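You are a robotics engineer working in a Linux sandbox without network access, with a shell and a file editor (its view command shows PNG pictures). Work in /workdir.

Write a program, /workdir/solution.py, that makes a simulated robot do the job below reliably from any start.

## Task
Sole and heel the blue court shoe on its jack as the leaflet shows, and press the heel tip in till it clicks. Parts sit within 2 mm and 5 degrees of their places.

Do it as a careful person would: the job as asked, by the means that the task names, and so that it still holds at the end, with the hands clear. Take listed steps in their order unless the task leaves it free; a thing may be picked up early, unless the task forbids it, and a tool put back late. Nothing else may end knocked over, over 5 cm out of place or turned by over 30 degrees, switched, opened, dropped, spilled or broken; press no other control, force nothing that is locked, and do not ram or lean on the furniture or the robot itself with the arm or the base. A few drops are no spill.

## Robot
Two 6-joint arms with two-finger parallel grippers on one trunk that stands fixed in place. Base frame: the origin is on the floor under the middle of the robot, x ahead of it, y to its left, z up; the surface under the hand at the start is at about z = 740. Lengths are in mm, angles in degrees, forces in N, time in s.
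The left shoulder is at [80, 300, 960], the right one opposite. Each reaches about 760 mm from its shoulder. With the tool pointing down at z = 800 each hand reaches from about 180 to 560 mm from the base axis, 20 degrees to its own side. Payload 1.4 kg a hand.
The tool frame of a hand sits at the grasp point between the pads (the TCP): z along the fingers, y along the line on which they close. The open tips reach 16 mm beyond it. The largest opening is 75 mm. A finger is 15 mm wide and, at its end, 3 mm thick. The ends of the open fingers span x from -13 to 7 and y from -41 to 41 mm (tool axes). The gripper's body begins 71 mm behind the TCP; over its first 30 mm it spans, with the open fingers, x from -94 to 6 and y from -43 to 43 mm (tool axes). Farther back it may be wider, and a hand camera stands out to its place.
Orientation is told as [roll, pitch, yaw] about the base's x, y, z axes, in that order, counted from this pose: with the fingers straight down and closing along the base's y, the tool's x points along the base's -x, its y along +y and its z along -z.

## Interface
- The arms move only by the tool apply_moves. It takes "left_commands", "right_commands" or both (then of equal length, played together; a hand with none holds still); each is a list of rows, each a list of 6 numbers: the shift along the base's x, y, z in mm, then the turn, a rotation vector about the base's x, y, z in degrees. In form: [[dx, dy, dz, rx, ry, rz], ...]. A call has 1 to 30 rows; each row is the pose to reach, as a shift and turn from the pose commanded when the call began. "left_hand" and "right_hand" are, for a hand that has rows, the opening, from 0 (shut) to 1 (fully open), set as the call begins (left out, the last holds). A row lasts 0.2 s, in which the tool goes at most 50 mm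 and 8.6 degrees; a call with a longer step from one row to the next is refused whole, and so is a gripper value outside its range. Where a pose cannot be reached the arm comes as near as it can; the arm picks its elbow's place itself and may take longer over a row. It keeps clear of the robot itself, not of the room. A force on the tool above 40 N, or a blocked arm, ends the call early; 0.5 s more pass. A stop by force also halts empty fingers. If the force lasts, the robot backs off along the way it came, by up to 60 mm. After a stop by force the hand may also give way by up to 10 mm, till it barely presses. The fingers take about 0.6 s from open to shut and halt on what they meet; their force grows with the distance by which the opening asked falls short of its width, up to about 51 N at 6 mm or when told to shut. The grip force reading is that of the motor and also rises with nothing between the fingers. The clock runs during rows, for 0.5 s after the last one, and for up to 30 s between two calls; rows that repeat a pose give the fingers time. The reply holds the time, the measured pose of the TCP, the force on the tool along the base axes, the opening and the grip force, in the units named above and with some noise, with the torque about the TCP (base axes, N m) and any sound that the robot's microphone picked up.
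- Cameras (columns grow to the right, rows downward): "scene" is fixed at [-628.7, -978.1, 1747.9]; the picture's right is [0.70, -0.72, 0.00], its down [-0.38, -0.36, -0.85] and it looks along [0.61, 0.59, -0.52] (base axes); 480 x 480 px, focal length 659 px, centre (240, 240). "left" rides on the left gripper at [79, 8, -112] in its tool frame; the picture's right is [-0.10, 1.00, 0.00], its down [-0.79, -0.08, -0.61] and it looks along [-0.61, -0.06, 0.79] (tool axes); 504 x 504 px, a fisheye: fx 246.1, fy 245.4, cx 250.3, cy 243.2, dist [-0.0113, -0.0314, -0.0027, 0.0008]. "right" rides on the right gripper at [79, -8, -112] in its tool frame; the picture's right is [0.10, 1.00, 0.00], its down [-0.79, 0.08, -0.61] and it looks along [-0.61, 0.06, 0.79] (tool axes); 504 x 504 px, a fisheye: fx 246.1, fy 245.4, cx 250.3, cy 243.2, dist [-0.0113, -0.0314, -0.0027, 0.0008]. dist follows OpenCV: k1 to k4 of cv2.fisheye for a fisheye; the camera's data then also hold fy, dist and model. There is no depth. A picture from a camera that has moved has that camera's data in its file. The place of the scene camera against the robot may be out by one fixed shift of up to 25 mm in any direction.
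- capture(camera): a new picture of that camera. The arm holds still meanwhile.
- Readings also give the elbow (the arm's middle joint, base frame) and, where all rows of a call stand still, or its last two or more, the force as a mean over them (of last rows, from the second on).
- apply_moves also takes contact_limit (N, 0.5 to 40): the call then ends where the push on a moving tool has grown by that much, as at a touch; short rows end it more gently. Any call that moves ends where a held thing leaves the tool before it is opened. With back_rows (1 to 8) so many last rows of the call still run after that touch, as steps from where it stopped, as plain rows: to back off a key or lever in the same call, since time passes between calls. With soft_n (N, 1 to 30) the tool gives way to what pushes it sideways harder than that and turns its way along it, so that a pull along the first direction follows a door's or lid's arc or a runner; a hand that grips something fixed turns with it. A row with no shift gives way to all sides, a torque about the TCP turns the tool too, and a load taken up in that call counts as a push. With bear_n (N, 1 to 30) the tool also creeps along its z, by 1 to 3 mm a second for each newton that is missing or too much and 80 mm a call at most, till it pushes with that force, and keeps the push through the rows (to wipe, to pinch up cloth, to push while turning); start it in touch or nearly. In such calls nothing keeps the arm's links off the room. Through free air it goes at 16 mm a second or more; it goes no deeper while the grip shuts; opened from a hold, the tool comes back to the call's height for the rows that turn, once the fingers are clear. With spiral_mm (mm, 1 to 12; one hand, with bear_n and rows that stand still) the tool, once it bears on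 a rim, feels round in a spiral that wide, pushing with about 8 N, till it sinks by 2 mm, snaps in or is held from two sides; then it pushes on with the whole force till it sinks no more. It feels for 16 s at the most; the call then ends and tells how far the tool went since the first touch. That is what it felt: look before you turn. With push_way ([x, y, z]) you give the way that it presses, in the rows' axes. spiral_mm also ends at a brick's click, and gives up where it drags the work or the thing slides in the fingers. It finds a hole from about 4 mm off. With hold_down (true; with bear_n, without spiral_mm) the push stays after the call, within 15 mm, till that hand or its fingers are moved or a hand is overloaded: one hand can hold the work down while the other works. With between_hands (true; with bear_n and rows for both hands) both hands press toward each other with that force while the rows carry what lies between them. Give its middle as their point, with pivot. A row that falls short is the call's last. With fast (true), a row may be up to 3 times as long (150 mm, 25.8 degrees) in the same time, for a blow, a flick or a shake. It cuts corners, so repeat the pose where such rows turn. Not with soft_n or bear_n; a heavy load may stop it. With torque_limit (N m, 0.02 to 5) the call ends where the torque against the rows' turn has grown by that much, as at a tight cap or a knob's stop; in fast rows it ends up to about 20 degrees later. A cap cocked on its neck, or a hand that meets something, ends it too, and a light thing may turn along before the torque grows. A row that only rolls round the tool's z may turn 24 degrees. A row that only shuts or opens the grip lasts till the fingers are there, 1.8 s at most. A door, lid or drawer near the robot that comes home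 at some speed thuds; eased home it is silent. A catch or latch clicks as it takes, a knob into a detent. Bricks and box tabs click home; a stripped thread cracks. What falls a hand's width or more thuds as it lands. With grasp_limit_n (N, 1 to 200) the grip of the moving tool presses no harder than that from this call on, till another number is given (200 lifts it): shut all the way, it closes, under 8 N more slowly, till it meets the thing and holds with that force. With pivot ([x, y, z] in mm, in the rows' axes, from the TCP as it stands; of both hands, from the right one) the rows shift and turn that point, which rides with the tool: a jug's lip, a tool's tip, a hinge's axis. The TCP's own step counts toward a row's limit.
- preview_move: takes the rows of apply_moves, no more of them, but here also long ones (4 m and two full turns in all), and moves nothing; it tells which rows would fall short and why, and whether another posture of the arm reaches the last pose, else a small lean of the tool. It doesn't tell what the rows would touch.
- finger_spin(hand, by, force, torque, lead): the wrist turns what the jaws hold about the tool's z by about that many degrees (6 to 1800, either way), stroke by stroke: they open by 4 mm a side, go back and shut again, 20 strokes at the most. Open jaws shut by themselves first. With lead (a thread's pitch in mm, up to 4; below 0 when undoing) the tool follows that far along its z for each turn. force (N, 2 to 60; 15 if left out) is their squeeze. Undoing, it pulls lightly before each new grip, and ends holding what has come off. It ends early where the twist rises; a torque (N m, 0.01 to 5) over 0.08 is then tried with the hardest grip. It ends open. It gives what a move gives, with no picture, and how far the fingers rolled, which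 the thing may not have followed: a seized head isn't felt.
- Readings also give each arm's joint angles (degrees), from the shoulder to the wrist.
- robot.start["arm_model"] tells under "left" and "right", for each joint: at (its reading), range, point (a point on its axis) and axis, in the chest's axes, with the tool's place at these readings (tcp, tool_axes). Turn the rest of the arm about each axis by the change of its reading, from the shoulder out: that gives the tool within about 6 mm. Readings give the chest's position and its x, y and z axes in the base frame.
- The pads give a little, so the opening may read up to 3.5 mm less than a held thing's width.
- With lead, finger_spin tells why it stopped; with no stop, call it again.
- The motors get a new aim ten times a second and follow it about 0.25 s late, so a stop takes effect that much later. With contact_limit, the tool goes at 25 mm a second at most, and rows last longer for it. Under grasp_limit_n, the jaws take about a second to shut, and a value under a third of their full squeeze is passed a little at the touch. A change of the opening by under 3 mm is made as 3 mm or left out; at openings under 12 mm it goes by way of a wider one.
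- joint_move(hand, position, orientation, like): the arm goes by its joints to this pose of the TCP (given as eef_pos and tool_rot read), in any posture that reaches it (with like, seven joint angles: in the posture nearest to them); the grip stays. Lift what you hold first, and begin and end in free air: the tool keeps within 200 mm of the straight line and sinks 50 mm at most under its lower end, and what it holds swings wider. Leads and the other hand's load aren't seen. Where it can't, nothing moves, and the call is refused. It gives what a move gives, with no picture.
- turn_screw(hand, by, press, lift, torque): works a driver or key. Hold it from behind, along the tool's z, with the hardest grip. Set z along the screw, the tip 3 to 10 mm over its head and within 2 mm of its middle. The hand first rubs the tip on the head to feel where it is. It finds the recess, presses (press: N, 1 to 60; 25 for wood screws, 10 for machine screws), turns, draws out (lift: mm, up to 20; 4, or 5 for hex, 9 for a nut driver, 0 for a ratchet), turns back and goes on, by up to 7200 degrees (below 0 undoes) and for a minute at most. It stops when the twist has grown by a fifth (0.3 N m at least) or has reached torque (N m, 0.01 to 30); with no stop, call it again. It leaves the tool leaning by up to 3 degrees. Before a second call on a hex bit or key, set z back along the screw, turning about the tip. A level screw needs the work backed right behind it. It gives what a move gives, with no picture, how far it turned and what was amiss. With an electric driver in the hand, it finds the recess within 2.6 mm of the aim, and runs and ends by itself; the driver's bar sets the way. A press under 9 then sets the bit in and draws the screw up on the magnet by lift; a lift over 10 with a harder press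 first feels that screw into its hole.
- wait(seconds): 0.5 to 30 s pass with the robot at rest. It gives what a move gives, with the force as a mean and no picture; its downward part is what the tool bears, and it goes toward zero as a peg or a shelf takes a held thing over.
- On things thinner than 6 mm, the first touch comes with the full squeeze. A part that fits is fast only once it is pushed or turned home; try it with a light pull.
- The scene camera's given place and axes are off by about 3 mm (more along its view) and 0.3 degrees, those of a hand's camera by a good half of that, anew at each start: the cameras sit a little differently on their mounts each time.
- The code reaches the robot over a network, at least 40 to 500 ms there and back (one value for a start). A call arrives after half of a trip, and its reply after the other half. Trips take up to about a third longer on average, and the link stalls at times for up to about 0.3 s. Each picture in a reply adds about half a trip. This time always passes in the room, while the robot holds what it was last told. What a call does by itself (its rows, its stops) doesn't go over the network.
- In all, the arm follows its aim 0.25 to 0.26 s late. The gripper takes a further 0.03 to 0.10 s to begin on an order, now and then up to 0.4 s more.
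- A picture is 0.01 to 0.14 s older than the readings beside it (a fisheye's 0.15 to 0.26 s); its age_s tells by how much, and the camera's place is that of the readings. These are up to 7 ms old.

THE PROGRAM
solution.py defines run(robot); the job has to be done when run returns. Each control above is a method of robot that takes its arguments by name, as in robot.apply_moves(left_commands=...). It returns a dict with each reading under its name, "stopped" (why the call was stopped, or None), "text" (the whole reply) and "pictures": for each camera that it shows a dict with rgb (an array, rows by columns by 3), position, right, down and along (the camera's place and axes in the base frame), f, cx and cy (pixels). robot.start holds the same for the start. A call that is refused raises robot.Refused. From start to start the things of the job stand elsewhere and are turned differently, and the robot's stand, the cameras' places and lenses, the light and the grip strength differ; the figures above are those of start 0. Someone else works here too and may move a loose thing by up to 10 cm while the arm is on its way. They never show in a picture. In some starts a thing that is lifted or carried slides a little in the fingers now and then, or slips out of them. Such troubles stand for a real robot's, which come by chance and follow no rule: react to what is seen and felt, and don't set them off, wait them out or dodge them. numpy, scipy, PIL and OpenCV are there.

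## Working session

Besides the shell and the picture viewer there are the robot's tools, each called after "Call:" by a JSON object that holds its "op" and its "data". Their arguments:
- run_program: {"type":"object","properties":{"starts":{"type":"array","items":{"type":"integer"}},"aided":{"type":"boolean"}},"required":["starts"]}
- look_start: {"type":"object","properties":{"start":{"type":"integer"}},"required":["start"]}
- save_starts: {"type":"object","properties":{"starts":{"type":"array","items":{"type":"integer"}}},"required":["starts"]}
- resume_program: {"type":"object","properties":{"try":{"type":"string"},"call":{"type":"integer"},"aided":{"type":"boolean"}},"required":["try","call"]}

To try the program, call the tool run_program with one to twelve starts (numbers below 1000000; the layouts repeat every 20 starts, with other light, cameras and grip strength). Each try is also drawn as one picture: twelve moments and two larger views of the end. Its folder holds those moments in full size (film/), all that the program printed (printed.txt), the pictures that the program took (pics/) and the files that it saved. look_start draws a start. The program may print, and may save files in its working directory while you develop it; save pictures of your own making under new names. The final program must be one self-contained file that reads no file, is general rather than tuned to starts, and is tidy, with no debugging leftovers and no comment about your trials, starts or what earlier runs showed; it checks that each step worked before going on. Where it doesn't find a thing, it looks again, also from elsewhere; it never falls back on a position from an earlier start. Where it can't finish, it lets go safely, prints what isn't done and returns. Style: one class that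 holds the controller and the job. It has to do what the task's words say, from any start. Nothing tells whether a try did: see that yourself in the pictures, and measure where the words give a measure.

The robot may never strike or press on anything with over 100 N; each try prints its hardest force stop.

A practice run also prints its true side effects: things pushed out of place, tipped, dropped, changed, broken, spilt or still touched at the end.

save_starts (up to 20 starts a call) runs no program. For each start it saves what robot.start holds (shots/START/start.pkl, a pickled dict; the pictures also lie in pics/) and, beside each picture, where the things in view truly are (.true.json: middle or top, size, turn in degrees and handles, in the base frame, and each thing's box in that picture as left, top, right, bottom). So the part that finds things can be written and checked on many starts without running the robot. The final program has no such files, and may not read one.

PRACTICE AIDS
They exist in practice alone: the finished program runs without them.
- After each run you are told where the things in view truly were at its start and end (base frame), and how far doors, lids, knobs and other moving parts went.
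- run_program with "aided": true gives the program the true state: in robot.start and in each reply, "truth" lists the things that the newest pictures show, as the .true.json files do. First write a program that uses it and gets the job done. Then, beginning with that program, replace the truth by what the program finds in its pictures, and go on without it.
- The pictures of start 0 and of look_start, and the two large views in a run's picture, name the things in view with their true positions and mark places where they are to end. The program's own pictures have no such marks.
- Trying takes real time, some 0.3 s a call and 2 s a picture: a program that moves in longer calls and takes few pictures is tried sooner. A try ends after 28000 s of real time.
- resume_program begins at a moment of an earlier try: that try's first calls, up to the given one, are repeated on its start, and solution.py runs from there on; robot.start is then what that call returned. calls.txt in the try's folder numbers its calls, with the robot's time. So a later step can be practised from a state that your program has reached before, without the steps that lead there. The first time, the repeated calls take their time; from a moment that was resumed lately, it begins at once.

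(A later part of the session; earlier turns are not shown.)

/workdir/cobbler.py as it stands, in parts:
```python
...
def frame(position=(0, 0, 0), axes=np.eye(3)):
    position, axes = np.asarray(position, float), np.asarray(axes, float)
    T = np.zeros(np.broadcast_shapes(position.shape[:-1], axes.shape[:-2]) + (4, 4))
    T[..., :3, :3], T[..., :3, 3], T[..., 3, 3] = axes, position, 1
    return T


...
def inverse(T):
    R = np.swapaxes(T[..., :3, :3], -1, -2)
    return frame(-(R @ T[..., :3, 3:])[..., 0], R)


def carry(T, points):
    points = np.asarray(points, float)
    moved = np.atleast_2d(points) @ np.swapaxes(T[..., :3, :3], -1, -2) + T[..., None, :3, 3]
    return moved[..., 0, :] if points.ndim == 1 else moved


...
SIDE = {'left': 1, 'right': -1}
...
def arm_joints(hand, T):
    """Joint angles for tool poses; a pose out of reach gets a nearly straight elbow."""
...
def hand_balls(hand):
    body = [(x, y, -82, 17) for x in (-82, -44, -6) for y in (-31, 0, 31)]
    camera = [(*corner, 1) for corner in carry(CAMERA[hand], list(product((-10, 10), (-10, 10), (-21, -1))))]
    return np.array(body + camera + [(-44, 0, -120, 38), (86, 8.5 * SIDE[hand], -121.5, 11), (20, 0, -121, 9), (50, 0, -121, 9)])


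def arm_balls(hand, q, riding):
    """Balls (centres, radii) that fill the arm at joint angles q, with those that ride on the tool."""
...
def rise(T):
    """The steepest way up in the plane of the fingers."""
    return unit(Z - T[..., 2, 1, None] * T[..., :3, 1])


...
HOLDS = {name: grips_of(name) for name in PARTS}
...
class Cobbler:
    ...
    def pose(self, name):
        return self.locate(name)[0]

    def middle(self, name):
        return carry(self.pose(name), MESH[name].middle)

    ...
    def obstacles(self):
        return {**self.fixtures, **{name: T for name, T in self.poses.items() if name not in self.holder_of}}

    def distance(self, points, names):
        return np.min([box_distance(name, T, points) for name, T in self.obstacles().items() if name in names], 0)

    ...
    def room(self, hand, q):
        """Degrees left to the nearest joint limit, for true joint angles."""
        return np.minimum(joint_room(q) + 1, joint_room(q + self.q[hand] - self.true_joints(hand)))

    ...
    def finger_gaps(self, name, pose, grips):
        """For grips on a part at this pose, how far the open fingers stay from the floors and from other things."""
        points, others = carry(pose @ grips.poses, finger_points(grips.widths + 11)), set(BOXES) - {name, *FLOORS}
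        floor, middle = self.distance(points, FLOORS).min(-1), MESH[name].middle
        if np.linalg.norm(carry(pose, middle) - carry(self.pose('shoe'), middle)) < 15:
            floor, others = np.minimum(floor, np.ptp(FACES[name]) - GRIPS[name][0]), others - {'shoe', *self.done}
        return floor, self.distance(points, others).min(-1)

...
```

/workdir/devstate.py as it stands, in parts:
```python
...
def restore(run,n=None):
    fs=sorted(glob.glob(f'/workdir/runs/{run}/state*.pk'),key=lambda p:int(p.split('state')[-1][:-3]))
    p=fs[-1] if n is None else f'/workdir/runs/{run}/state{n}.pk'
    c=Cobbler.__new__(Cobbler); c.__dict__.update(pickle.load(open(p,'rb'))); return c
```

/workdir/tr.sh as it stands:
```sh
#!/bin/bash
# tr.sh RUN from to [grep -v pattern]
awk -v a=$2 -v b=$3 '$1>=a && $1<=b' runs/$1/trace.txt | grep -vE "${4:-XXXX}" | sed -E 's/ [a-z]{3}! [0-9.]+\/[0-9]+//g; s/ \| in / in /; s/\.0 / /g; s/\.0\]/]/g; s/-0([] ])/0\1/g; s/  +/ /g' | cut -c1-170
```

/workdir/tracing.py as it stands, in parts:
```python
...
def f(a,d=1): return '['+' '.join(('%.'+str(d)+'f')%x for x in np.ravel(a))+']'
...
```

```bash
cd /workdir; ./tr.sh 024_start138 217 262; cat src/d_b_grips.py; ls runs/024_start138 | tr '\n' ' '; cat devstate.py | head -40
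```

```text
217 look r sho 0.73/50 sol 0.82/261 | at [527 -25 869] t0 h0 off [0.2 -0.1 0.9 0.1 -0.5 0.2] r[0.3 -0.2 0] | T [525 -30 869] t0 h0
217 ADVANCE sole
217 MOUNT tread clock 337.1 real 542
217 ADVANCE tread
218 travel l [330 400 970] miss [4 -1 -1] 0.0s
218 PICK tread right way [0.38 -0.02 -0.92] close [0.05 1.00 0.00] at [-152 2 51] width 58.0
219 travel r [588 -125 820] miss [0 -1 4] 0.0s
220 look r sho 0.94/43 tre 0.79/147 | at [579 -126 759] t0 h2 | T [578 -130 760] t0 h2
221 glide r [-1.9 -1.9 -0.4]
222 look r tre 0.84/152 | at [579 -126 759] t0 h2 | T [578 -130 760] t0 h2
223 fingers r 69 -> 68.8 0.1
224 glide r [-0.2 0.3 2.3]
225 look r tre 0.79/153 | at [579 -126 759] t0 h2 | T [578 -130 760] t0 h2
226 glide r [-1.8 -1.5 -2.5]
227 glide r [-0.1 0.3 0.7]
228 look r tre 0.74/154 | at [579 -126 759] t0 h2 | T [578 -130 760] t0 h2
229 fingers r 0 -> 56.8 56.3
230 slide r [0 0 35] miss [-2.3 -0.8 -6.9] F [0 -1 -2]
231 look r tre 0.76/143 in [-0.1 0.1 -0.9] [1 -1 0] | T [575 -131 788] t1 h2
231 ADVANCE tread
231 FIT tread shoe
232 REPLY ['heard: thud', 'stopped in row 5 (right hand): the held thing left the tool; the commanded pose is now the']
232 MISHAP the tread has left the fingers
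232 RETREAT
233 slide r [0 0 45] miss [-0.8 2 1.8] F [-3 -1 -1]
233 FIND tread
234 anchor r [1.2 -1.9 -4.5] False 0.8s
235 travel r [531 -168 884] miss [-1 4 -6] 0.0s
236 look r | | T [565 -117 760] t0 h1
237 travel r [567 -129 847] miss [-1 -4 4] 0.0s
238 look r sho 0.80/34 | | T [565 -117 760] t0 h1
239 travel r [562 -170 839] miss [-2 0 4] 0.0s
240 look r sho 0.78/47 | | T [565 -117 760] t0 h1
240 identify tread score 0.73/392 at [567 -113 759] t0 h1 7.6s
240 CONFIRM tread
241 travel r [580 -166 807] miss [1 -4 4] 0.0s
242 look r | | T [565 -117 760] t0 h1
243 travel r [517 -118 810] miss [1 -3 -3] 0.0s
244 look r sho 0.61/42 | | T [565 -117 760] t0 h1
245 travel r [605 -134 834] miss [-2 -3 -8] 0.5s
246 look r sho 0.78/65 | | T [565 -117 760] t0 h1
246 identify tread score 0.74/594 at [567 -113 760] t0 h1 6.5s
247 look r sho 0.73/67 tre 0.88/157 | at [567 -113 760] t0 h0 | T [565 -117 760] t0 h1
247 ADVANCE tread
247 MISHAP no hand can take the tread
247 RETREAT
247 FIND tread
247 CONFIRM tread
248 travel r [575 -191 815] miss [-1 5 7] 0.4s
249 look r | | T [565 -117 760] t0 h1
250 travel r [549 -111 829] miss [-2 -6 -8] 0.0s
251 look r | | T [565 -117 760] t0 h1
252 travel r [592 -143 822] miss [1 0 7] 0.5s
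253 look r sho 0.79/61 | | T [565 -117 760] t0 h1
253 identify tread score 0.72/462 at [567 -113 760] t0 h1 6.6s
254 look r sho 0.75/62 tre 0.90/155 | at [567 -113 760] t0 h1 | T [565 -117 760] t0 h1
254 ADVANCE tread
254 MISHAP no hand can take the tread
254 RETREAT
254 FIND tread
254 CONFIRM tread
255 travel r [601 -177 804] miss [-2 4 4] 0.5s
256 look r | | T [565 -117 760] t0 h1
257 travel r [593 -127 812] miss [2 -5 4] 0.0s
258 look r | | T [565 -117 760] t0 h1
259 travel r [613 -138 818] miss [-3 -3 -10] 0.0s
260 look r sho 0.70/64 | | T [565 -117 760] t0 h1
260 identify tread score 0.71/465 at [567 -113 760] t0 h1 5.2s
261 look r sho 0.71/63 tre 0.86/165 | at [567 -113 759] t0 h1 | T [565 -117 760] t0 h1
261 ADVANCE tread
261 MISHAP no hand can take the tread
261 RETREAT
261 FIND tread
261 CONFIRM tread
262 travel r [598 -190 809] miss [-3 3 -7] 0.0s


# ---------------------------------------------------------------- ways to hold the parts

ROUND = ((-7, 0, 0), (0, 90, 2))
GRIPS = {  # how far the fingertips reach past the near face and the leeway in that; x, heading and cost of edges to grip
    'shank': (4.5, 1.5, ((-25, 0, 0), (-55, 6.5, 1), (-70, 2.5, 1), (-90, -3.4, 3))), 'cork': (5, 1.6, ((-149, -3, 0), (-172, -4, 8))),
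    'sole': (6.3, 1.7, ((-73, 1, 1), (-64, 2.5, 0), (-52, 6, 0), (-20, 0, 4))), 'tread': (3.7, 1, ((-154, -3, 0), (-177, -5, 8))),
    'heel': (9, 2.5, ROUND), 'plate': (3.4, .8, ROUND), 'tip': (5.5, 1.3, ROUND)}
GUIDES = {  # the points of a part that must meet the post or the pins, and the lifts at which they do
    'shank': ([(0, 0), PINS[2, :2]], (41.8, 8.7)), 'cork': (PINS[:2, :2], (11.3,)),
    'sole': ([(0, 0), PINS[0, :2]], (39.3, 8.8)), 'tread': (PINS[:2, :2], (4.8,)), 'heel': ([(-12, 0), (12, 0)], (35.3,)),
    'plate': ([(-12, 0), (12, 0)], (3.5,)), 'tip': ([(-8, 0), (8, 0)], (12,))}


def pointing(lean, band):
    """A tool pose that leans so, with the lowest band of its fingers centred on the origin and reaching down to it."""
    corners, usual = np.array([(6, 0, -11.4), (6.2, 0, REACH), (-5.4, 0, REACH), (-29.6, 0, -11.4)]), np.clip(lean, -45, 90)
    T = turn(Y, -usual) @ DOWN
    x, _, z = carry(T, np.linspace(corners[:-1], corners[1:], 60).reshape(-1, 3)).T
    low = x[z < z.min() + band]
    return turn(Y, usual - lean) @ frame([-(low.min() + low.max()) / 2, 0, -z.min()]) @ T


def grips_of(name):
    """Tool poses in a part's frame that pinch it by its edges, with the width between the fingers and a cost."""
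    (depth, _, places), body, grips = GRIPS[name], hand_balls('left'), []
    leans = np.r_[-85:-45:10, -45:20:5, 20:65:2.5, 65:91:5, 100:131:10]
    for (x, edges, cost), under, flip, lean in product(places, (0, 1), (0, 180), leans):
        slope = np.arctan2(arch(x - 1) - arch(x + 1), 2) / DEG
        site = frame([x, 0, FACES[name][1 - under] + arch(x)]) @ turn(Y, slope) @ turn(Z, edges + flip) @ turn(X, 180 * under)
        T = site @ frame(-depth * Z) @ pointing(lean, 2.5)
        u, v, w = carry(inverse(T), MESH[name].points).T
        across = v[(w < REACH) & (u < 6.2) & (u > -5.4 - .88 * (REACH - w))]
        if np.ptp(across) < 64 and (box_distance(name, np.eye(4), carry(T, body[:, :3])) > body[:, 3] + 4).all():
            grips.append((T @ frame(Y * (across.min() + across.max()) / 2), np.ptp(across), cost + ((lean - 5) / 25) ** 2))
    return Record(**dict(zip(('poses', 'widths', 'costs'), map(np.array, zip(*grips)))))


def rise(T):
    """The steepest way up in the plane of the fingers."""
    return unit(Z - T[..., 2, 1, None] * T[..., :3, 1])


def guide_points(name):
    points = ring(np.array(GUIDES[name][0], float), FACES[name][0] - TIP_PIN[1] * (name == 'tip'))
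    return points + np.outer(arch(points[:, 0]), Z)


HOLDS = {name: grips_of(name) for name in PARTS}
calls.txt est.pk film film.png log.pk pics printed.txt solution.py state108.pk state121.pk state150.pk state163.pk state217.pk state231.pk state247.pk state254.pk state261.pk state268.pk state276.pk state283.pk state290.pk state297.pk state305.pk state312.pk state319.pk state326.pk state333.pk state34.pk state46.pk trace.txt import sys; sys.path.insert(0,'/workdir')
from tracing import *
def restore(run,n=None):
    fs=sorted(glob.glob(f'/workdir/runs/{run}/state*.pk'),key=lambda p:int(p.split('state')[-1][:-3]))
    p=fs[-1] if n is None else f'/workdir/runs/{run}/state{n}.pk'
    c=Cobbler.__new__(Cobbler); c.__dict__.update(pickle.load(open(p,'rb'))); return c
```

View /workdir/runs/024_start138/film.png

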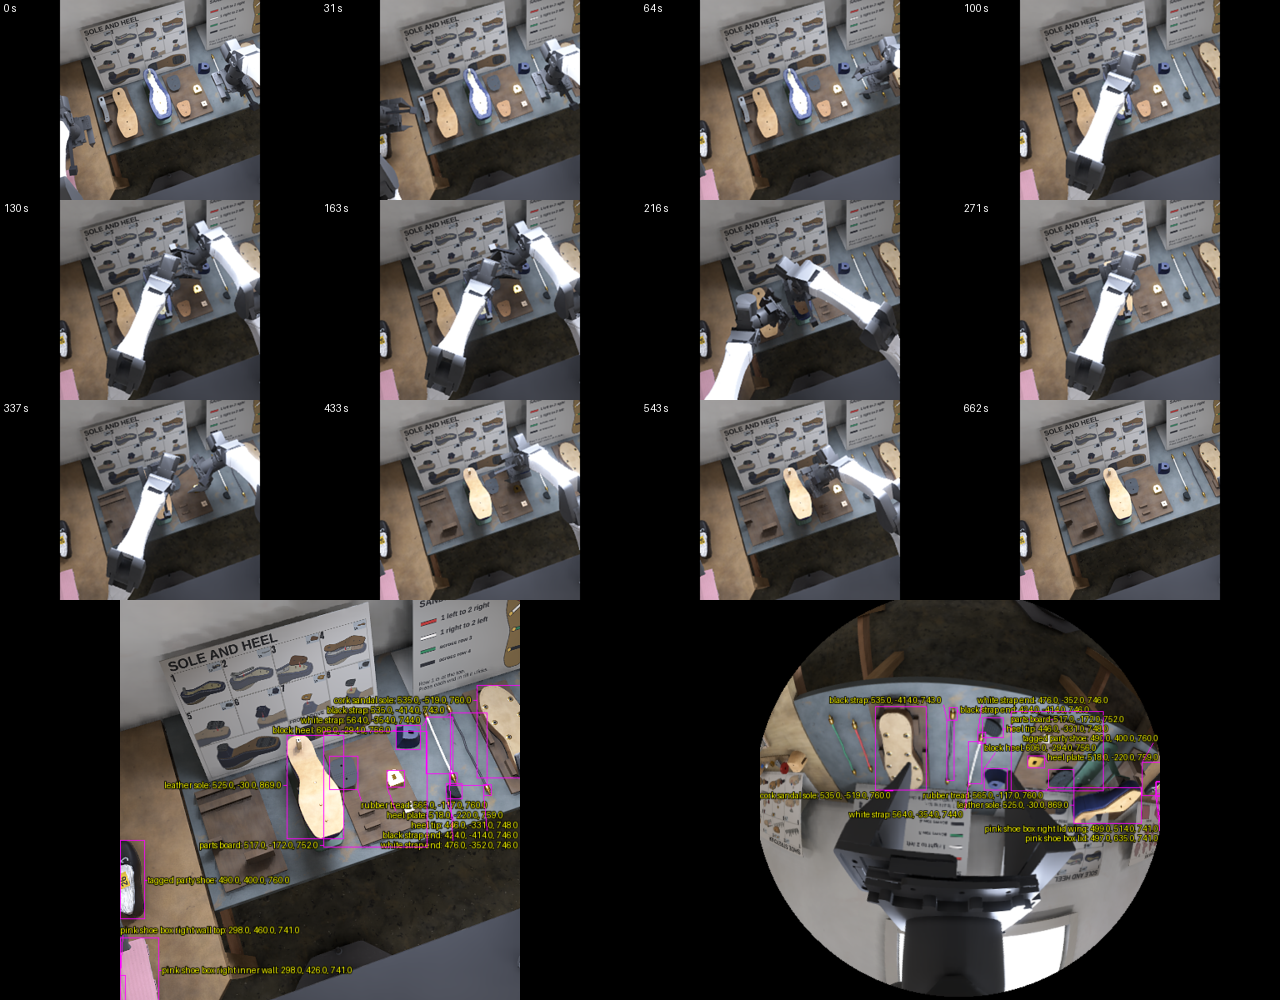

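```bash
cd /workdir; cat > /tmp/g1.py <<'E'
import sys; sys.path.insert(0,'/workdir')
from devstate import *
c=restore('024_start138',247); name='tread'; grips=HOLDS[name]; pose=c.pose(name)
print('shoe',c.pose('shoe')[:3,3], 'mid',carry(inverse(c.pose('shoe')),c.middle(name)), len(grips.poses))
for hand in SIDE:
    T=pose@grips.poses; q=arm_joints(hand,np.array([T,frame(45*rise(T))@T])); room=c.room(hand,q).min(0)
    i=np.flatnonzero((room>0)&(rise(T)[:,2]>.6)&(T[:,2,2]<0))
    if not len(i): print(hand,'none'); continue
    balls=arm_balls(hand,q[:,i],hand_balls(hand))
    per={k:(c.distance(balls[0],[k])-balls[1]).min((0,2)) for k in c.obstacles()}
    floor,other=c.finger_gaps(name,pose,Record(poses=grips.poses[i],widths=grips.widths[i]))
    for n,j in enumerate(i):
        k=min(per,key=lambda k:per[k][n]); b=(c.distance(balls[0][:,n],[k])-balls[1]).min(0).argmin()
        print(hand,j,'way',f(T[j,:3,2],2),'room %.0f body %.0f (%s %d) floor %.1f other %.1f'%(room[j],per[k][n],k,b,floor[n],other[n]))
E
python3 /tmp/g1.py; sed -n 1,136p src/b_b_shapes.py; head -c 2500 src/b_a_tables.py
```

```text
shoe [618.71 -25.52 844.31] mid [-51.76 -87.35 -84.79] 360
left 30 way [0.79 -0.04 -0.61] room 6 body -7 (shoe 8) floor 3.6 other -0.9
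left 31 way [0.82 -0.04 -0.57] room 13 body -7 (shoe 8) floor 3.6 other -1.4
left 32 way [0.84 -0.04 -0.54] room 19 body -7 (shoe 8) floor 3.6 other -1.5
left 33 way [0.86 -0.04 -0.50] room 23 body -7 (shoe 8) floor 3.7 other -1.6
left 34 way [0.89 -0.04 -0.46] room 27 body -11 (board 9) floor 3.7 other -1.6
left 35 way [0.91 -0.04 -0.42] room 30 body -15 (board 18) floor 3.7 other -1.7
left 36 way [0.94 -0.04 -0.34] room 34 body -24 (bench 9) floor 3.8 other -1.9
left 37 way [0.96 -0.04 -0.26] room 37 body -38 (bench 9) floor 3.9 other -2.2
left 38 way [0.98 -0.04 -0.17] room 35 body -50 (bench 13) floor 4.1 other -2.5
left 39 way [1.00 -0.04 -0.09] room 31 body -60 (bench 18) floor 3.9 other -2.5
left 40 way [1.00 -0.04 -0.00] room 27 body -50 (bench 12) floor 3.2 other -2.6
left 207 way [0.70 -0.06 -0.71] room 1 body -10 (shoe 8) floor 0.7 other -3.8
left 208 way [0.73 -0.06 -0.68] room 10 body -10 (shoe 8) floor 0.7 other -3.8
left 209 way [0.76 -0.06 -0.64] room 17 body -10 (shoe 8) floor 0.7 other -4.0
left 210 way [0.79 -0.06 -0.61] room 23 body -10 (shoe 8) floor 0.7 other -4.1
left 211 way [0.82 -0.07 -0.57] room 27 body -11 (shoe 8) floor 0.8 other -4.3
left 212 way [0.84 -0.07 -0.54] room 31 body -11 (shoe 8) floor 0.8 other -4.4
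left 213 way [0.86 -0.07 -0.50] room 35 body -11 (shoe 8) floor 0.8 other -4.5
left 214 way [0.88 -0.07 -0.46] room 38 body -11 (shoe 8) floor 0.8 other -4.6
left 215 way [0.90 -0.07 -0.42] room 40 body -11 (shoe 8) floor 1.1 other -4.8
left 216 way [0.94 -0.08 -0.34] room 42 body -24 (bench 9) floor 1.2 other -4.9
left 217 way [0.96 -0.08 -0.26] room 40 body -38 (bench 9) floor 1.4 other -11.4
left 218 way [0.98 -0.08 -0.17] room 38 body -50 (bench 13) floor 1.7 other -11.0
left 219 way [0.99 -0.08 -0.09] room 31 body -60 (bench 18) floor 2.1 other -5.1
left 220 way [1.00 -0.08 -0.00] room 21 body -50 (bench 12) floor 1.6 other -5.0
right 17 way [0.34 -0.02 -0.94] room 12 body 5 (shoe 8) floor 3.3 other -7.0
right 18 way [0.38 -0.02 -0.92] room 20 body 5 (shoe 8) floor 3.4 other -7.1
right 19 way [0.42 -0.02 -0.91] room 27 body 5 (shoe 8) floor 3.4 other -7.2
right 20 way [0.46 -0.02 -0.89] room 33 body 5 (shoe 8) floor 3.4 other -7.3
right 21 way [0.50 -0.02 -0.87] room 38 body 3 (shoe 8) floor 3.4 other -7.5
right 22 way [0.54 -0.02 -0.84] room 43 body 0 (shoe 8) floor 3.4 other -7.6
right 23 way [0.57 -0.03 -0.82] room 47 body -2 (shoe 8) floor 3.5 other -7.7
right 24 way [0.61 -0.03 -0.79] room 52 body -4 (shoe 8) floor 3.5 other -7.8
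right 25 way [0.64 -0.03 -0.77] room 55 body -6 (shoe 8) floor 3.5 other -7.9
right 26 way [0.67 -0.03 -0.74] room 59 body -6 (shoe 8) floor 3.5 other -7.0
right 27 way [0.71 -0.03 -0.71] room 62 body -6 (shoe 8) floor 3.6 other -4.8
right 28 way [0.74 -0.03 -0.68] room 61 body -6 (shoe 8) floor 3.6 other -2.7
right 29 way [0.76 -0.03 -0.64] room 59 body -6 (shoe 8) floor 3.6 other -1.0
right 30 way [0.79 -0.04 -0.61] room 56 body -7 (shoe 8) floor 3.6 other -0.9
right 31 way [0.82 -0.04 -0.57] room 54 body -7 (shoe 8) floor 3.6 other -1.4
right 32 way [0.84 -0.04 -0.54] room 51 body -7 (shoe 8) floor 3.6 other -1.5
right 33 way [0.86 -0.04 -0.50] room 46 body -9 (board 18) floor 3.7 other -1.6
right 34 way [0.89 -0.04 -0.46] room 41 body -11 (board 13) floor 3.7 other -1.6
right 35 way [0.91 -0.04 -0.42] room 36 body -15 (board 18) floor 3.7 other -1.7
right 36 way [0.94 -0.04 -0.34] room 26 body -24 (bench 13) floor 3.8 other -1.9
right 37 way [0.96 -0.04 -0.26] room 16 body -38 (bench 13) floor 3.9 other -2.2
right 38 way [0.98 -0.04 -0.17] room 7 body -50 (bench 9) floor 4.1 other -2.5
right 196 way [0.26 -0.02 -0.97] room 12 body 3 (shoe 8) floor 3.2 other -8.8
right 197 way [0.34 -0.03 -0.94] room 27 body -3 (shoe 8) floor 3.4 other -8.0
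right 198 way [0.38 -0.03 -0.92] room 32 body -5 (shoe 8) floor 3.0 other -5.4
right 199 way [0.42 -0.03 -0.91] room 37 body -7 (shoe 8) floor 2.6 other -2.9
right 200 way [0.46 -0.04 -0.89] room 42 body -8 (shoe 8) floor 2.2 other -0.5
right 201 way [0.50 -0.04 -0.87] room 47 body -8 (shoe 8) floor 1.9 other -2.1
right 202 way [0.53 -0.04 -0.84] room 51 body -8 (shoe 8) floor 1.7 other -2.9
right 203 way [0.57 -0.05 -0.82] room 55 body -9 (shoe 8) floor 1.5 other -3.1
right 204 way [0.61 -0.05 -0.79] room 58 body -9 (shoe 8) floor 1.4 other -3.3
right 205 way [0.64 -0.05 -0.77] room 62 body -9 (shoe 8) floor 1.1 other -3.5
right 206 way [0.67 -0.05 -0.74] room 61 body -9 (shoe 8) floor 0.8 other -3.6
right 207 way [0.70 -0.06 -0.71] room 59 body -10 (shoe 8) floor 0.7 other -3.8
right 208 way [0.73 -0.06 -0.68] room 56 body -10 (shoe 8) floor 0.7 other -3.8
right 209 way [0.76 -0.06 -0.64] room 53 body -10 (shoe 8) floor 0.7 other -4.0
right 210 way [0.79 -0.06 -0.61] room 51 body -10 (shoe 8) floor 0.7 other -4.1
right 211 way [0.82 -0.07 -0.57] room 49 body -11 (shoe 8) floor 0.8 other -4.3
right 212 way [0.84 -0.07 -0.54] room 47 body -11 (shoe 8) floor 0.8 other -4.4
right 213 way [0.86 -0.07 -0.50] room 45 body -11 (shoe 8) floor 0.8 other -4.5
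right 214 way [0.88 -0.07 -0.46] room 40 body -11 (shoe 8) floor 0.8 other -4.6
right 215 way [0.90 -0.07 -0.42] room 35 body -13 (board 18) floor 1.1 other -4.8
right 216 way [0.94 -0.08 -0.34] room 24 body -24 (bench 13) floor 1.2 other -4.9
right 217 way [0.96 -0.08 -0.26] room 14 body -38 (bench 13) floor 1.4 other -11.4
right 218 way [0.98 -0.08 -0.17] room 4 body -50 (bench 9) floor 1.7 other -11.0
FACES = {'shank': (0, 2.5), 'cork': (0, 2.5), 'sole': (2.5, 6.5), 'tread': (6.5, 10), 'heel': (6.5, 38.3),
         'plate': (38.3, 41.3), 'tip': (41.8, 49.7)}  # under and upper side; the first four lie on the arch
PARTS = list(FACES)
PLAIN, BOLD, MARK = range(3)
FINGER = np.array([  # z, near x, far x, then y of the four corners beyond half the opening
    (-58, 7.2, -67.9, 3.2, 25.7, 20, 4.2), (-11.4, 6, -29.6, .7, 7.6, 7, .8), (15.3, 6.2, -5.4, 0, 2.7, 2.6, -.1)])


def arch(x):
    return np.interp(x, ARCH[:2], [ARCH[2], 0.])


def ring(outline, z, arched=False):
    if not arched:
        return np.c_[outline, np.full(len(outline), z)]
    corners = []
    for a, b in zip(outline, np.roll(outline, -1, 0)):
        bends = sorted((x for x in ARCH[:2] if (a[0] - x) * (b[0] - x) < 0), key=lambda x: abs(x - a[0]))
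        corners += [a] + [a + (b - a) * (x - a[0]) / (b[0] - a[0]) for x in bends]
    return np.c_[corners, z + arch(np.array(corners)[:, 0])]


def circle(x, y, radius):
    a = np.arange(12) * 30 * DEG
    return np.c_[x + radius * np.cos(a), y + radius * np.sin(a)]


def rectangle(a, b):
    return np.array([(a, b), (-a, b), (-a, -b), (a, -b)], float)


def dee(front, middle, back, half, front_half, power, inset=0):
    a, front, back, half, front_half = np.arange(-90, 91, 15) * DEG, front + inset, back - inset, half - inset, front_half - inset
    curve = np.c_[middle + (back - middle) * np.abs(np.cos(a)) ** power, half * np.sign(a) * np.abs(np.sin(a)) ** power]
    return np.r_[[(front, -front_half)], curve, [(front, front_half)]]


def upward(corners):
    step = np.roll(corners, -1, 0) - corners
    return unit(Z - X * (step[:, 2] / (step[:, 0] + 1e-9))[:, None])


def solid(rings, weights, kind=BOLD):
    """Edges (ends, normals of both faces, weight, kind) and triangles of a body through rings, bottom first."""
    a = np.array(rings)
    b, n = np.roll(a, -1, 1), a.shape[1]
    sides = unit(np.cross(b[:-1] + b[1:] - a[:-1] - a[1:], a[1:] + b[1:] - a[:-1] - b[:-1]))
    faces = np.r_[[-upward(a[0])], sides, [upward(a[-1])]]
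    edges = [np.c_[a[k], b[k], faces[k], faces[k + 1], [(w, kind)] * n] for k, w in enumerate(weights)]
    edges += [np.c_[a[k], a[k + 1], np.roll(s, 1, 0), s, [(weights[k + 1], kind)] * n] for k, s in enumerate(sides)]
    quads = [(a[k], b[k], b[k + 1], a[k + 1]) for k in range(len(sides))]
    for k in (0, -1):
        spine = a[k, :, 1].mean() * Y
        quads.append((a[k], b[k], b[k] * [1, 0, 1] + spine, a[k] * [1, 0, 1] + spine))
    return np.vstack(edges), np.vstack([np.stack([q[0], q[k], q[k + 1]], 1) for q in quads for k in (1, 2)])


def marking(corners, weight=1., side=1):
    """A line on a face that looks up (side 1) or down (side -1); counter-clockwise round what counts as the thing."""
    normal, corners = side * upward(corners[::side]), corners[::side]
    return np.c_[corners, np.roll(corners, -1, 0), normal, normal, [(weight, MARK)] * len(corners)], np.zeros((0, 3, 3))


def mesh(pieces):
    """Points along the edges of these pieces, and the triangles that hide what is behind them."""
    edges, triangles = (np.vstack(x) for x in zip(*pieces))
    edges = edges[edges[:, 12] > 0]
    length = np.linalg.norm(edges[:, 3:6] - edges[:, :3], axis=1)
    count = np.maximum(1, np.round(length / 1.71)).astype(int)
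    i = np.repeat(np.arange(len(edges)), count)
    share = (np.arange(len(i)) - (np.cumsum(count) - count)[i] + .5) / count[i]
    start, end, first, second, (weight, kind) = *edges[i, :12].reshape(-1, 4, 3).swapaxes(0, 1), edges[i, 12:].T
    along, points = unit(end - start), start + (end - start) * share[:, None]
    area = np.linalg.norm(np.cross(triangles[:, 1] - triangles[:, 0], triangles[:, 2] - triangles[:, 0]), axis=1)
    return Record(points=points, along=along, normals=np.array([first, second]), weight=weight, kind=kind,
                  outward=np.where((kind == MARK)[:, None], np.cross(along, first), first + second),
                  sharp=((first * second).sum(1) < .8) | (kind == MARK), length=(length / count)[i],
                  triangles=triangles[area > .05], middle=(points.min(0) + points.max(0)) / 2)


def holes(name, outlines, arched):
    return [marking(ring(outline, z, arched)[::-1], 1.5, side)
            for outline in outlines for z, side in zip(FACES[name], (-1, 1))]


def shape(name):
    slot, eyes = rectangle(*HOLES[1:]), [circle(x, y, HOLES[0]) for x, y, _ in PINS]
    flat = {'shank': (SHANK, [eyes[2], slot]), 'cork': (CORK, eyes[:2]), 'sole': (SOLE, eyes + [slot]),
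            'tread': (TREAD, eyes[:2]), 'plate': (dee(*HEEL[-1]), [slot])}
    if name in flat:
        (border, cuts), arched, sides = flat[name], name != 'plate', 1 if name == 'sole' else .3
        rings = [ring(border, z, arched) for z in FACES[name]]
        faces = [marking(corners, 1 - sides, side) for corners, side in zip(rings, (-1, 1))]
        return mesh([solid(rings, (sides, sides))] + faces + holes(name, cuts, arched))
    if name == 'heel':
        rings = [ring(dee(*section), z) for section, z in zip(HEEL, np.linspace(*FACES[name], len(HEEL)))]
        return mesh([solid(rings, [1] * len(rings))] + holes(name, [slot], False))
    if name == 'tip':
        (radius, length, point), (z, top) = TIP_PIN, FACES[name]
        pin = [ring(circle(0, 0, r), z - depth) for r, depth in ((.6, length), (radius, length - point), (radius, 0))]
        rings = [ring(dee(*HEEL[-1], inset), h) for inset, h in ((0, z), (0, top - TIP_BEVEL), (TIP_BEVEL, top))]
        return mesh([solid(rings, (1, 1, 1)), solid(pin, (1, 2, 2), PLAIN)])
    if name == 'holder':
        z = FACES['tip'][0]
        return mesh([solid([ring(rectangle(*HOLDER[:2]), h) for h in (z - HOLDER[2], z)], (.3, 1)),
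                     marking(ring(circle(0, 0, HOLDER[3]), z)[::-1], 2)])
    a, b, top_a, top_b, chamfer, top, bore = POST
    post = [ring(rectangle(a, b), 0.), ring(rectangle(a, b), chamfer), ring(rectangle(top_a, top_b), top)]
    pins = [solid([ring(circle(x, y, r), z) for r, z in ((PIN[0], arch(x)), (PIN[0], end - PIN[2]), (PIN[1], end))],
                  (.3, 1, 1), PLAIN) for x, y, end in PINS]
    rim = solid([ring(UPPER, z, True) for z in (RIM[0] - 2, RIM[0])], (0, .5), PLAIN)[0]
    last = solid([ring(UPPER, z, True) for z in (-50, 0)], (0, 0))[1]
    return mesh(pins + [solid(post, (.3, 1, 1), PLAIN), marking(ring(circle(0, 0, bore), top)[::-1], 1.5),
                        marking(ring(INSOLE, 0, True)), (rim, last)])


def finger_rings(opening, side):
    z, near, far, *y = FINGER.T
    rings = np.stack([np.c_[x, side * (w + opening / 2), z] for x, w in zip((near, near, far, far), y)], 1)
    return rings if side > 0 else rings[:, ::-1]


def finger_mesh(opening):
    return mesh([solid(finger_rings(opening, side), (1, 1, 1)) for side in (1, -1)])


def core_of(name):
    """The middle of a thing, the tip's pin not counted."""
    return np.r_[MESH[name].middle[:2], np.mean(FACES[name])] if name == 'tip' else MESH[name].middle


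def size_of(name):
    return np.ptp(MESH[name].points[:, 0])


MESH = {name: shape(name) for name in PARTS + ['shoe', 'holder']}


# ---------------------------------------------------------------- shapes of the shoe and its parts
# Every part is given in its final place. The origin lies on the post's axis at the heel seat,
# x runs from the toe to the heel and z up.

ARCH = np.array([-126.85, -31.73, 39.4])  # x of both bends and the rise between them
PINS = np.array([  # x, y and top of the three locating pins
    (-182.05, 2.82, 50.55), (-148.03, 2.82, 50.71), (-95.99, -3.06, 34.39)])
PIN = np.array([1.97, 1.09, 1.53])  # radius, radius at the top, length of the taper
POST = np.array([  # half sizes, half sizes at the top, heights of chamfer and top, bore
    6.05, 4.07, 4.82, 3.19, 38.6, 41.81, 1.92])
HOLES = np.array([2.43, 6.3, 4.3])  # radius of a pin hole, half sizes of a slot
RIM = np.array([2.5])  # height of the rim round the insole
HEEL = np.array([  # D-shaped sections from the seat up; the last is also that of plate and tip
    (-29.07, -13.86, 27.1, 28.04, 27.4, 0.78), (-24.51, -10.43, 23.35, 23.87, 23.28, 0.78),
    (-21.28, -8.4, 20.14, 20.48, 20.17, 0.77), (-18.86, -8.01, 17.69, 17.21, 17.96, 0.75),
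    (-18.1, -10.1, 16.72, 17.45, 16.96, 0.76)])
TIP_PIN = np.array([1.54, 12, 1])  # radius, length, length of the point
TIP_BEVEL = .95
HOLDER = np.array([10.9, 10.9, 15.3, 2.34])  # half sizes, height, radius of the hole
INSOLE = np.array([  # outlines, counter-clockwise
    (-190, -8.8), (-185.6, -10.1), (-181.7, -12.1), (-178.4, -15), (-174.3, -16.6), (-169.9, -17.1), (-165.8, -17.9),
    (-161.7, -20), (-157.8, -21.6), (-153.9, -23.5), (-149.9, -23.2), (-145.6, -23.6), (-141.2, -23.9),
    (-137.4, -26), (-133.1, -27.5), (-128.9, -26.7), (-124.8, -25.2), (-120.4, -25.5), (-116, -26.1),
    (-111.8, -25.2), (-107.5, -24.3), (-103.5, -22.4), (-99.4, -21.9), (-95.3, -22.2), (-91.5, -20.6),
    (-87.6, -18.7), (-83.5, -17.3), (-79.2, -15.8), (-75.2, -16.7), (-71.1, -17.5), (-66.8, -16.3), (-62.7, -14.8),
    (-58.4, -14.3), (-54.2, -15.4), (-49.8, -15), (-45.6, -13.9), (-41.3, -13), (-37.1, -12.3), (-32.8, -13.1),
    (-28.5, -14.3), (-24.5, -13.9), (-20.2, -12.7), (-15.8, -12.7), (-11.4, -14), (-2.9, -12.1), (-5.5, -3),
    (-10.5, -1.5), (-9, 2.4), (-4.1, 5.8), (-6.9, 11.1), (-11.8, 12.9), (-15.7, 14.2), (-20, 13.7), (-24.1, 12.4),
    (-28.4, 12.3), (-31.9, 12.9), (-36.3, 13.4), (-40.6, 12.8), (-44.6, 10.7), (-48.7, 10.1), (-53.1, 10.8),
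    (-57.4, 10.5), (-61.8, 10.7), (-65.6, 8.8), (-69.8, 7.2), (-73.9, 7.9), (-78, 9.8), (-82.4, 9.9), (-86.7, 10.5),
    (-90.7, 1
```

```bash
cd /workdir; ls runs | tr '\n' ' '; echo; grep -h -E "REPLY" runs/0[12]*/trace.txt | sed -E 's/^[0-9]+ +//; s/[0-9]+/N/g' | sort | uniq -c | sort -rn | head -20
```

```text
002_start1 003_start3 004_start17 005_start17 006_start17 007_start17 008_start17 009_start0 009_start12 009_start4 010_start0 010_start12 011_start0 011_start1 011_start11 011_start12 011_start14 011_start16 011_start17 011_start18 011_start2 011_start3 011_start4 011_start8 012_start0 012_start12 012_start17 012_start4 013_start20 013_start21 013_start22 013_start23 013_start24 013_start28 013_start29 013_start31 013_start34 013_start35 013_start36 013_start38 014_start0 014_start1 014_start17 014_start2 015_start0 015_start17 015_start4 016_start4 017_start4 018_start41 018_start42 018_start43 018_start44 018_start45 018_start48 018_start49 018_start51 018_start54 018_start55 018_start56 018_start58 019_start61 019_start62 019_start66 019_start67 019_start69 019_start70 019_start71 019_start72 019_start73 019_start76 019_start77 019_start79 020_start0 021_start60 021_start61 021_start62 021_start63 021_start66 021_start67 021_start68 021_start72 021_start75 021_start76 021_start77 021_start79 022_start80 022_start81 022_start82 022_start83 022_start87 022_start91 022_start92 022_start93 022_start94 022_start96 022_start97 022_start98 023_start102 023_start104 023_start105 023_start106 023_start108 023_start109 023_start110 023_start114 023_start115 023_start118 023_start119 023_start138 024_start106 024_start138 
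    250 REPLY None ['stops so far: N']
    212 REPLY ['head pan, tilt: [-N.N, N.N]']
     25 REPLY None ['head pan, tilt: [N.N, N.N]']
     22 REPLY ['heard: snap']
     10 REPLY ['right hand out of reach, approached as far as the arm can: row N (row N: the arm would mee']
     10 REPLY ['left hand out of reach, approached as far as the arm can: row N (row N: the arm would meet']
      9 REPLY stopped in row N (right hand): the arm was blocked (hand on something outside); the commanded pose is now the measured one ['stops so far: N', 'stopped in row N (right hand): the arm was blocked (hand on something outside); the commanded pose is now the measured one']
      6 REPLY stopped in row N (left hand): the arm was blocked (hand on something outside); the commanded pose is now the measured one ['stops so far: N', 'stopped in row N (left hand): the arm was blocked (hand on something outside); the commanded pose is now the measured one']
      6 REPLY ['stopped in row N (left hand): the arm was blocked; the commanded pose is now the measured ']
      6 REPLY ['stopped in row N (left hand): the arm was blocked (hand on something outside); the commanded pose is now the measured one']
      6 REPLY ['left hand out of reach, approached as far as the arm can: row N (row N: the arm would me']
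      4 REPLY ['stopped in row N (right hand): the held thing left the tool; the commanded pose is now the']
      3 REPLY ['stopped in row N (left hand): the held thing left the tool; the commanded pose is now the ']
      3 REPLY ['heard: snap', 'stopped in row N (left hand): the arm was blocked; the commanded pose is now the measured ']
      2 REPLY stopped in row N (left hand): the arm was blocked; the commanded pose is now the measured one ['stops so far: N', 'stopped in row N (left hand): the arm was blocked; the commanded pose is now the measured one']
      1 REPLY stopped in row N (right hand): the force on the tool passed its limit at N N (the readings are from after the stop); the commanded pose is now the measured one ['stops so far: N, the hardest at N N', 'stopped in row N (right hand): the force on the tool passed its limit at N N (the readings are from after the stop); the commanded pose is now the measured one']
      1 REPLY stopped in row N (right hand): the arm was blocked; the commanded pose is now the measured one ['stops so far: N', 'stopped in row N (right hand): the arm was blocked; the commanded pose is now the measured one']
      1 REPLY ['the right forearm leant on something, up to N N']
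      1 REPLY ['stopped in row N (right hand): the arm was blocked; the commanded pose is now the measured']
      1 REPLY ['stopped in row N (left hand): the force on the tool passed its limit at N N (the readings']
```

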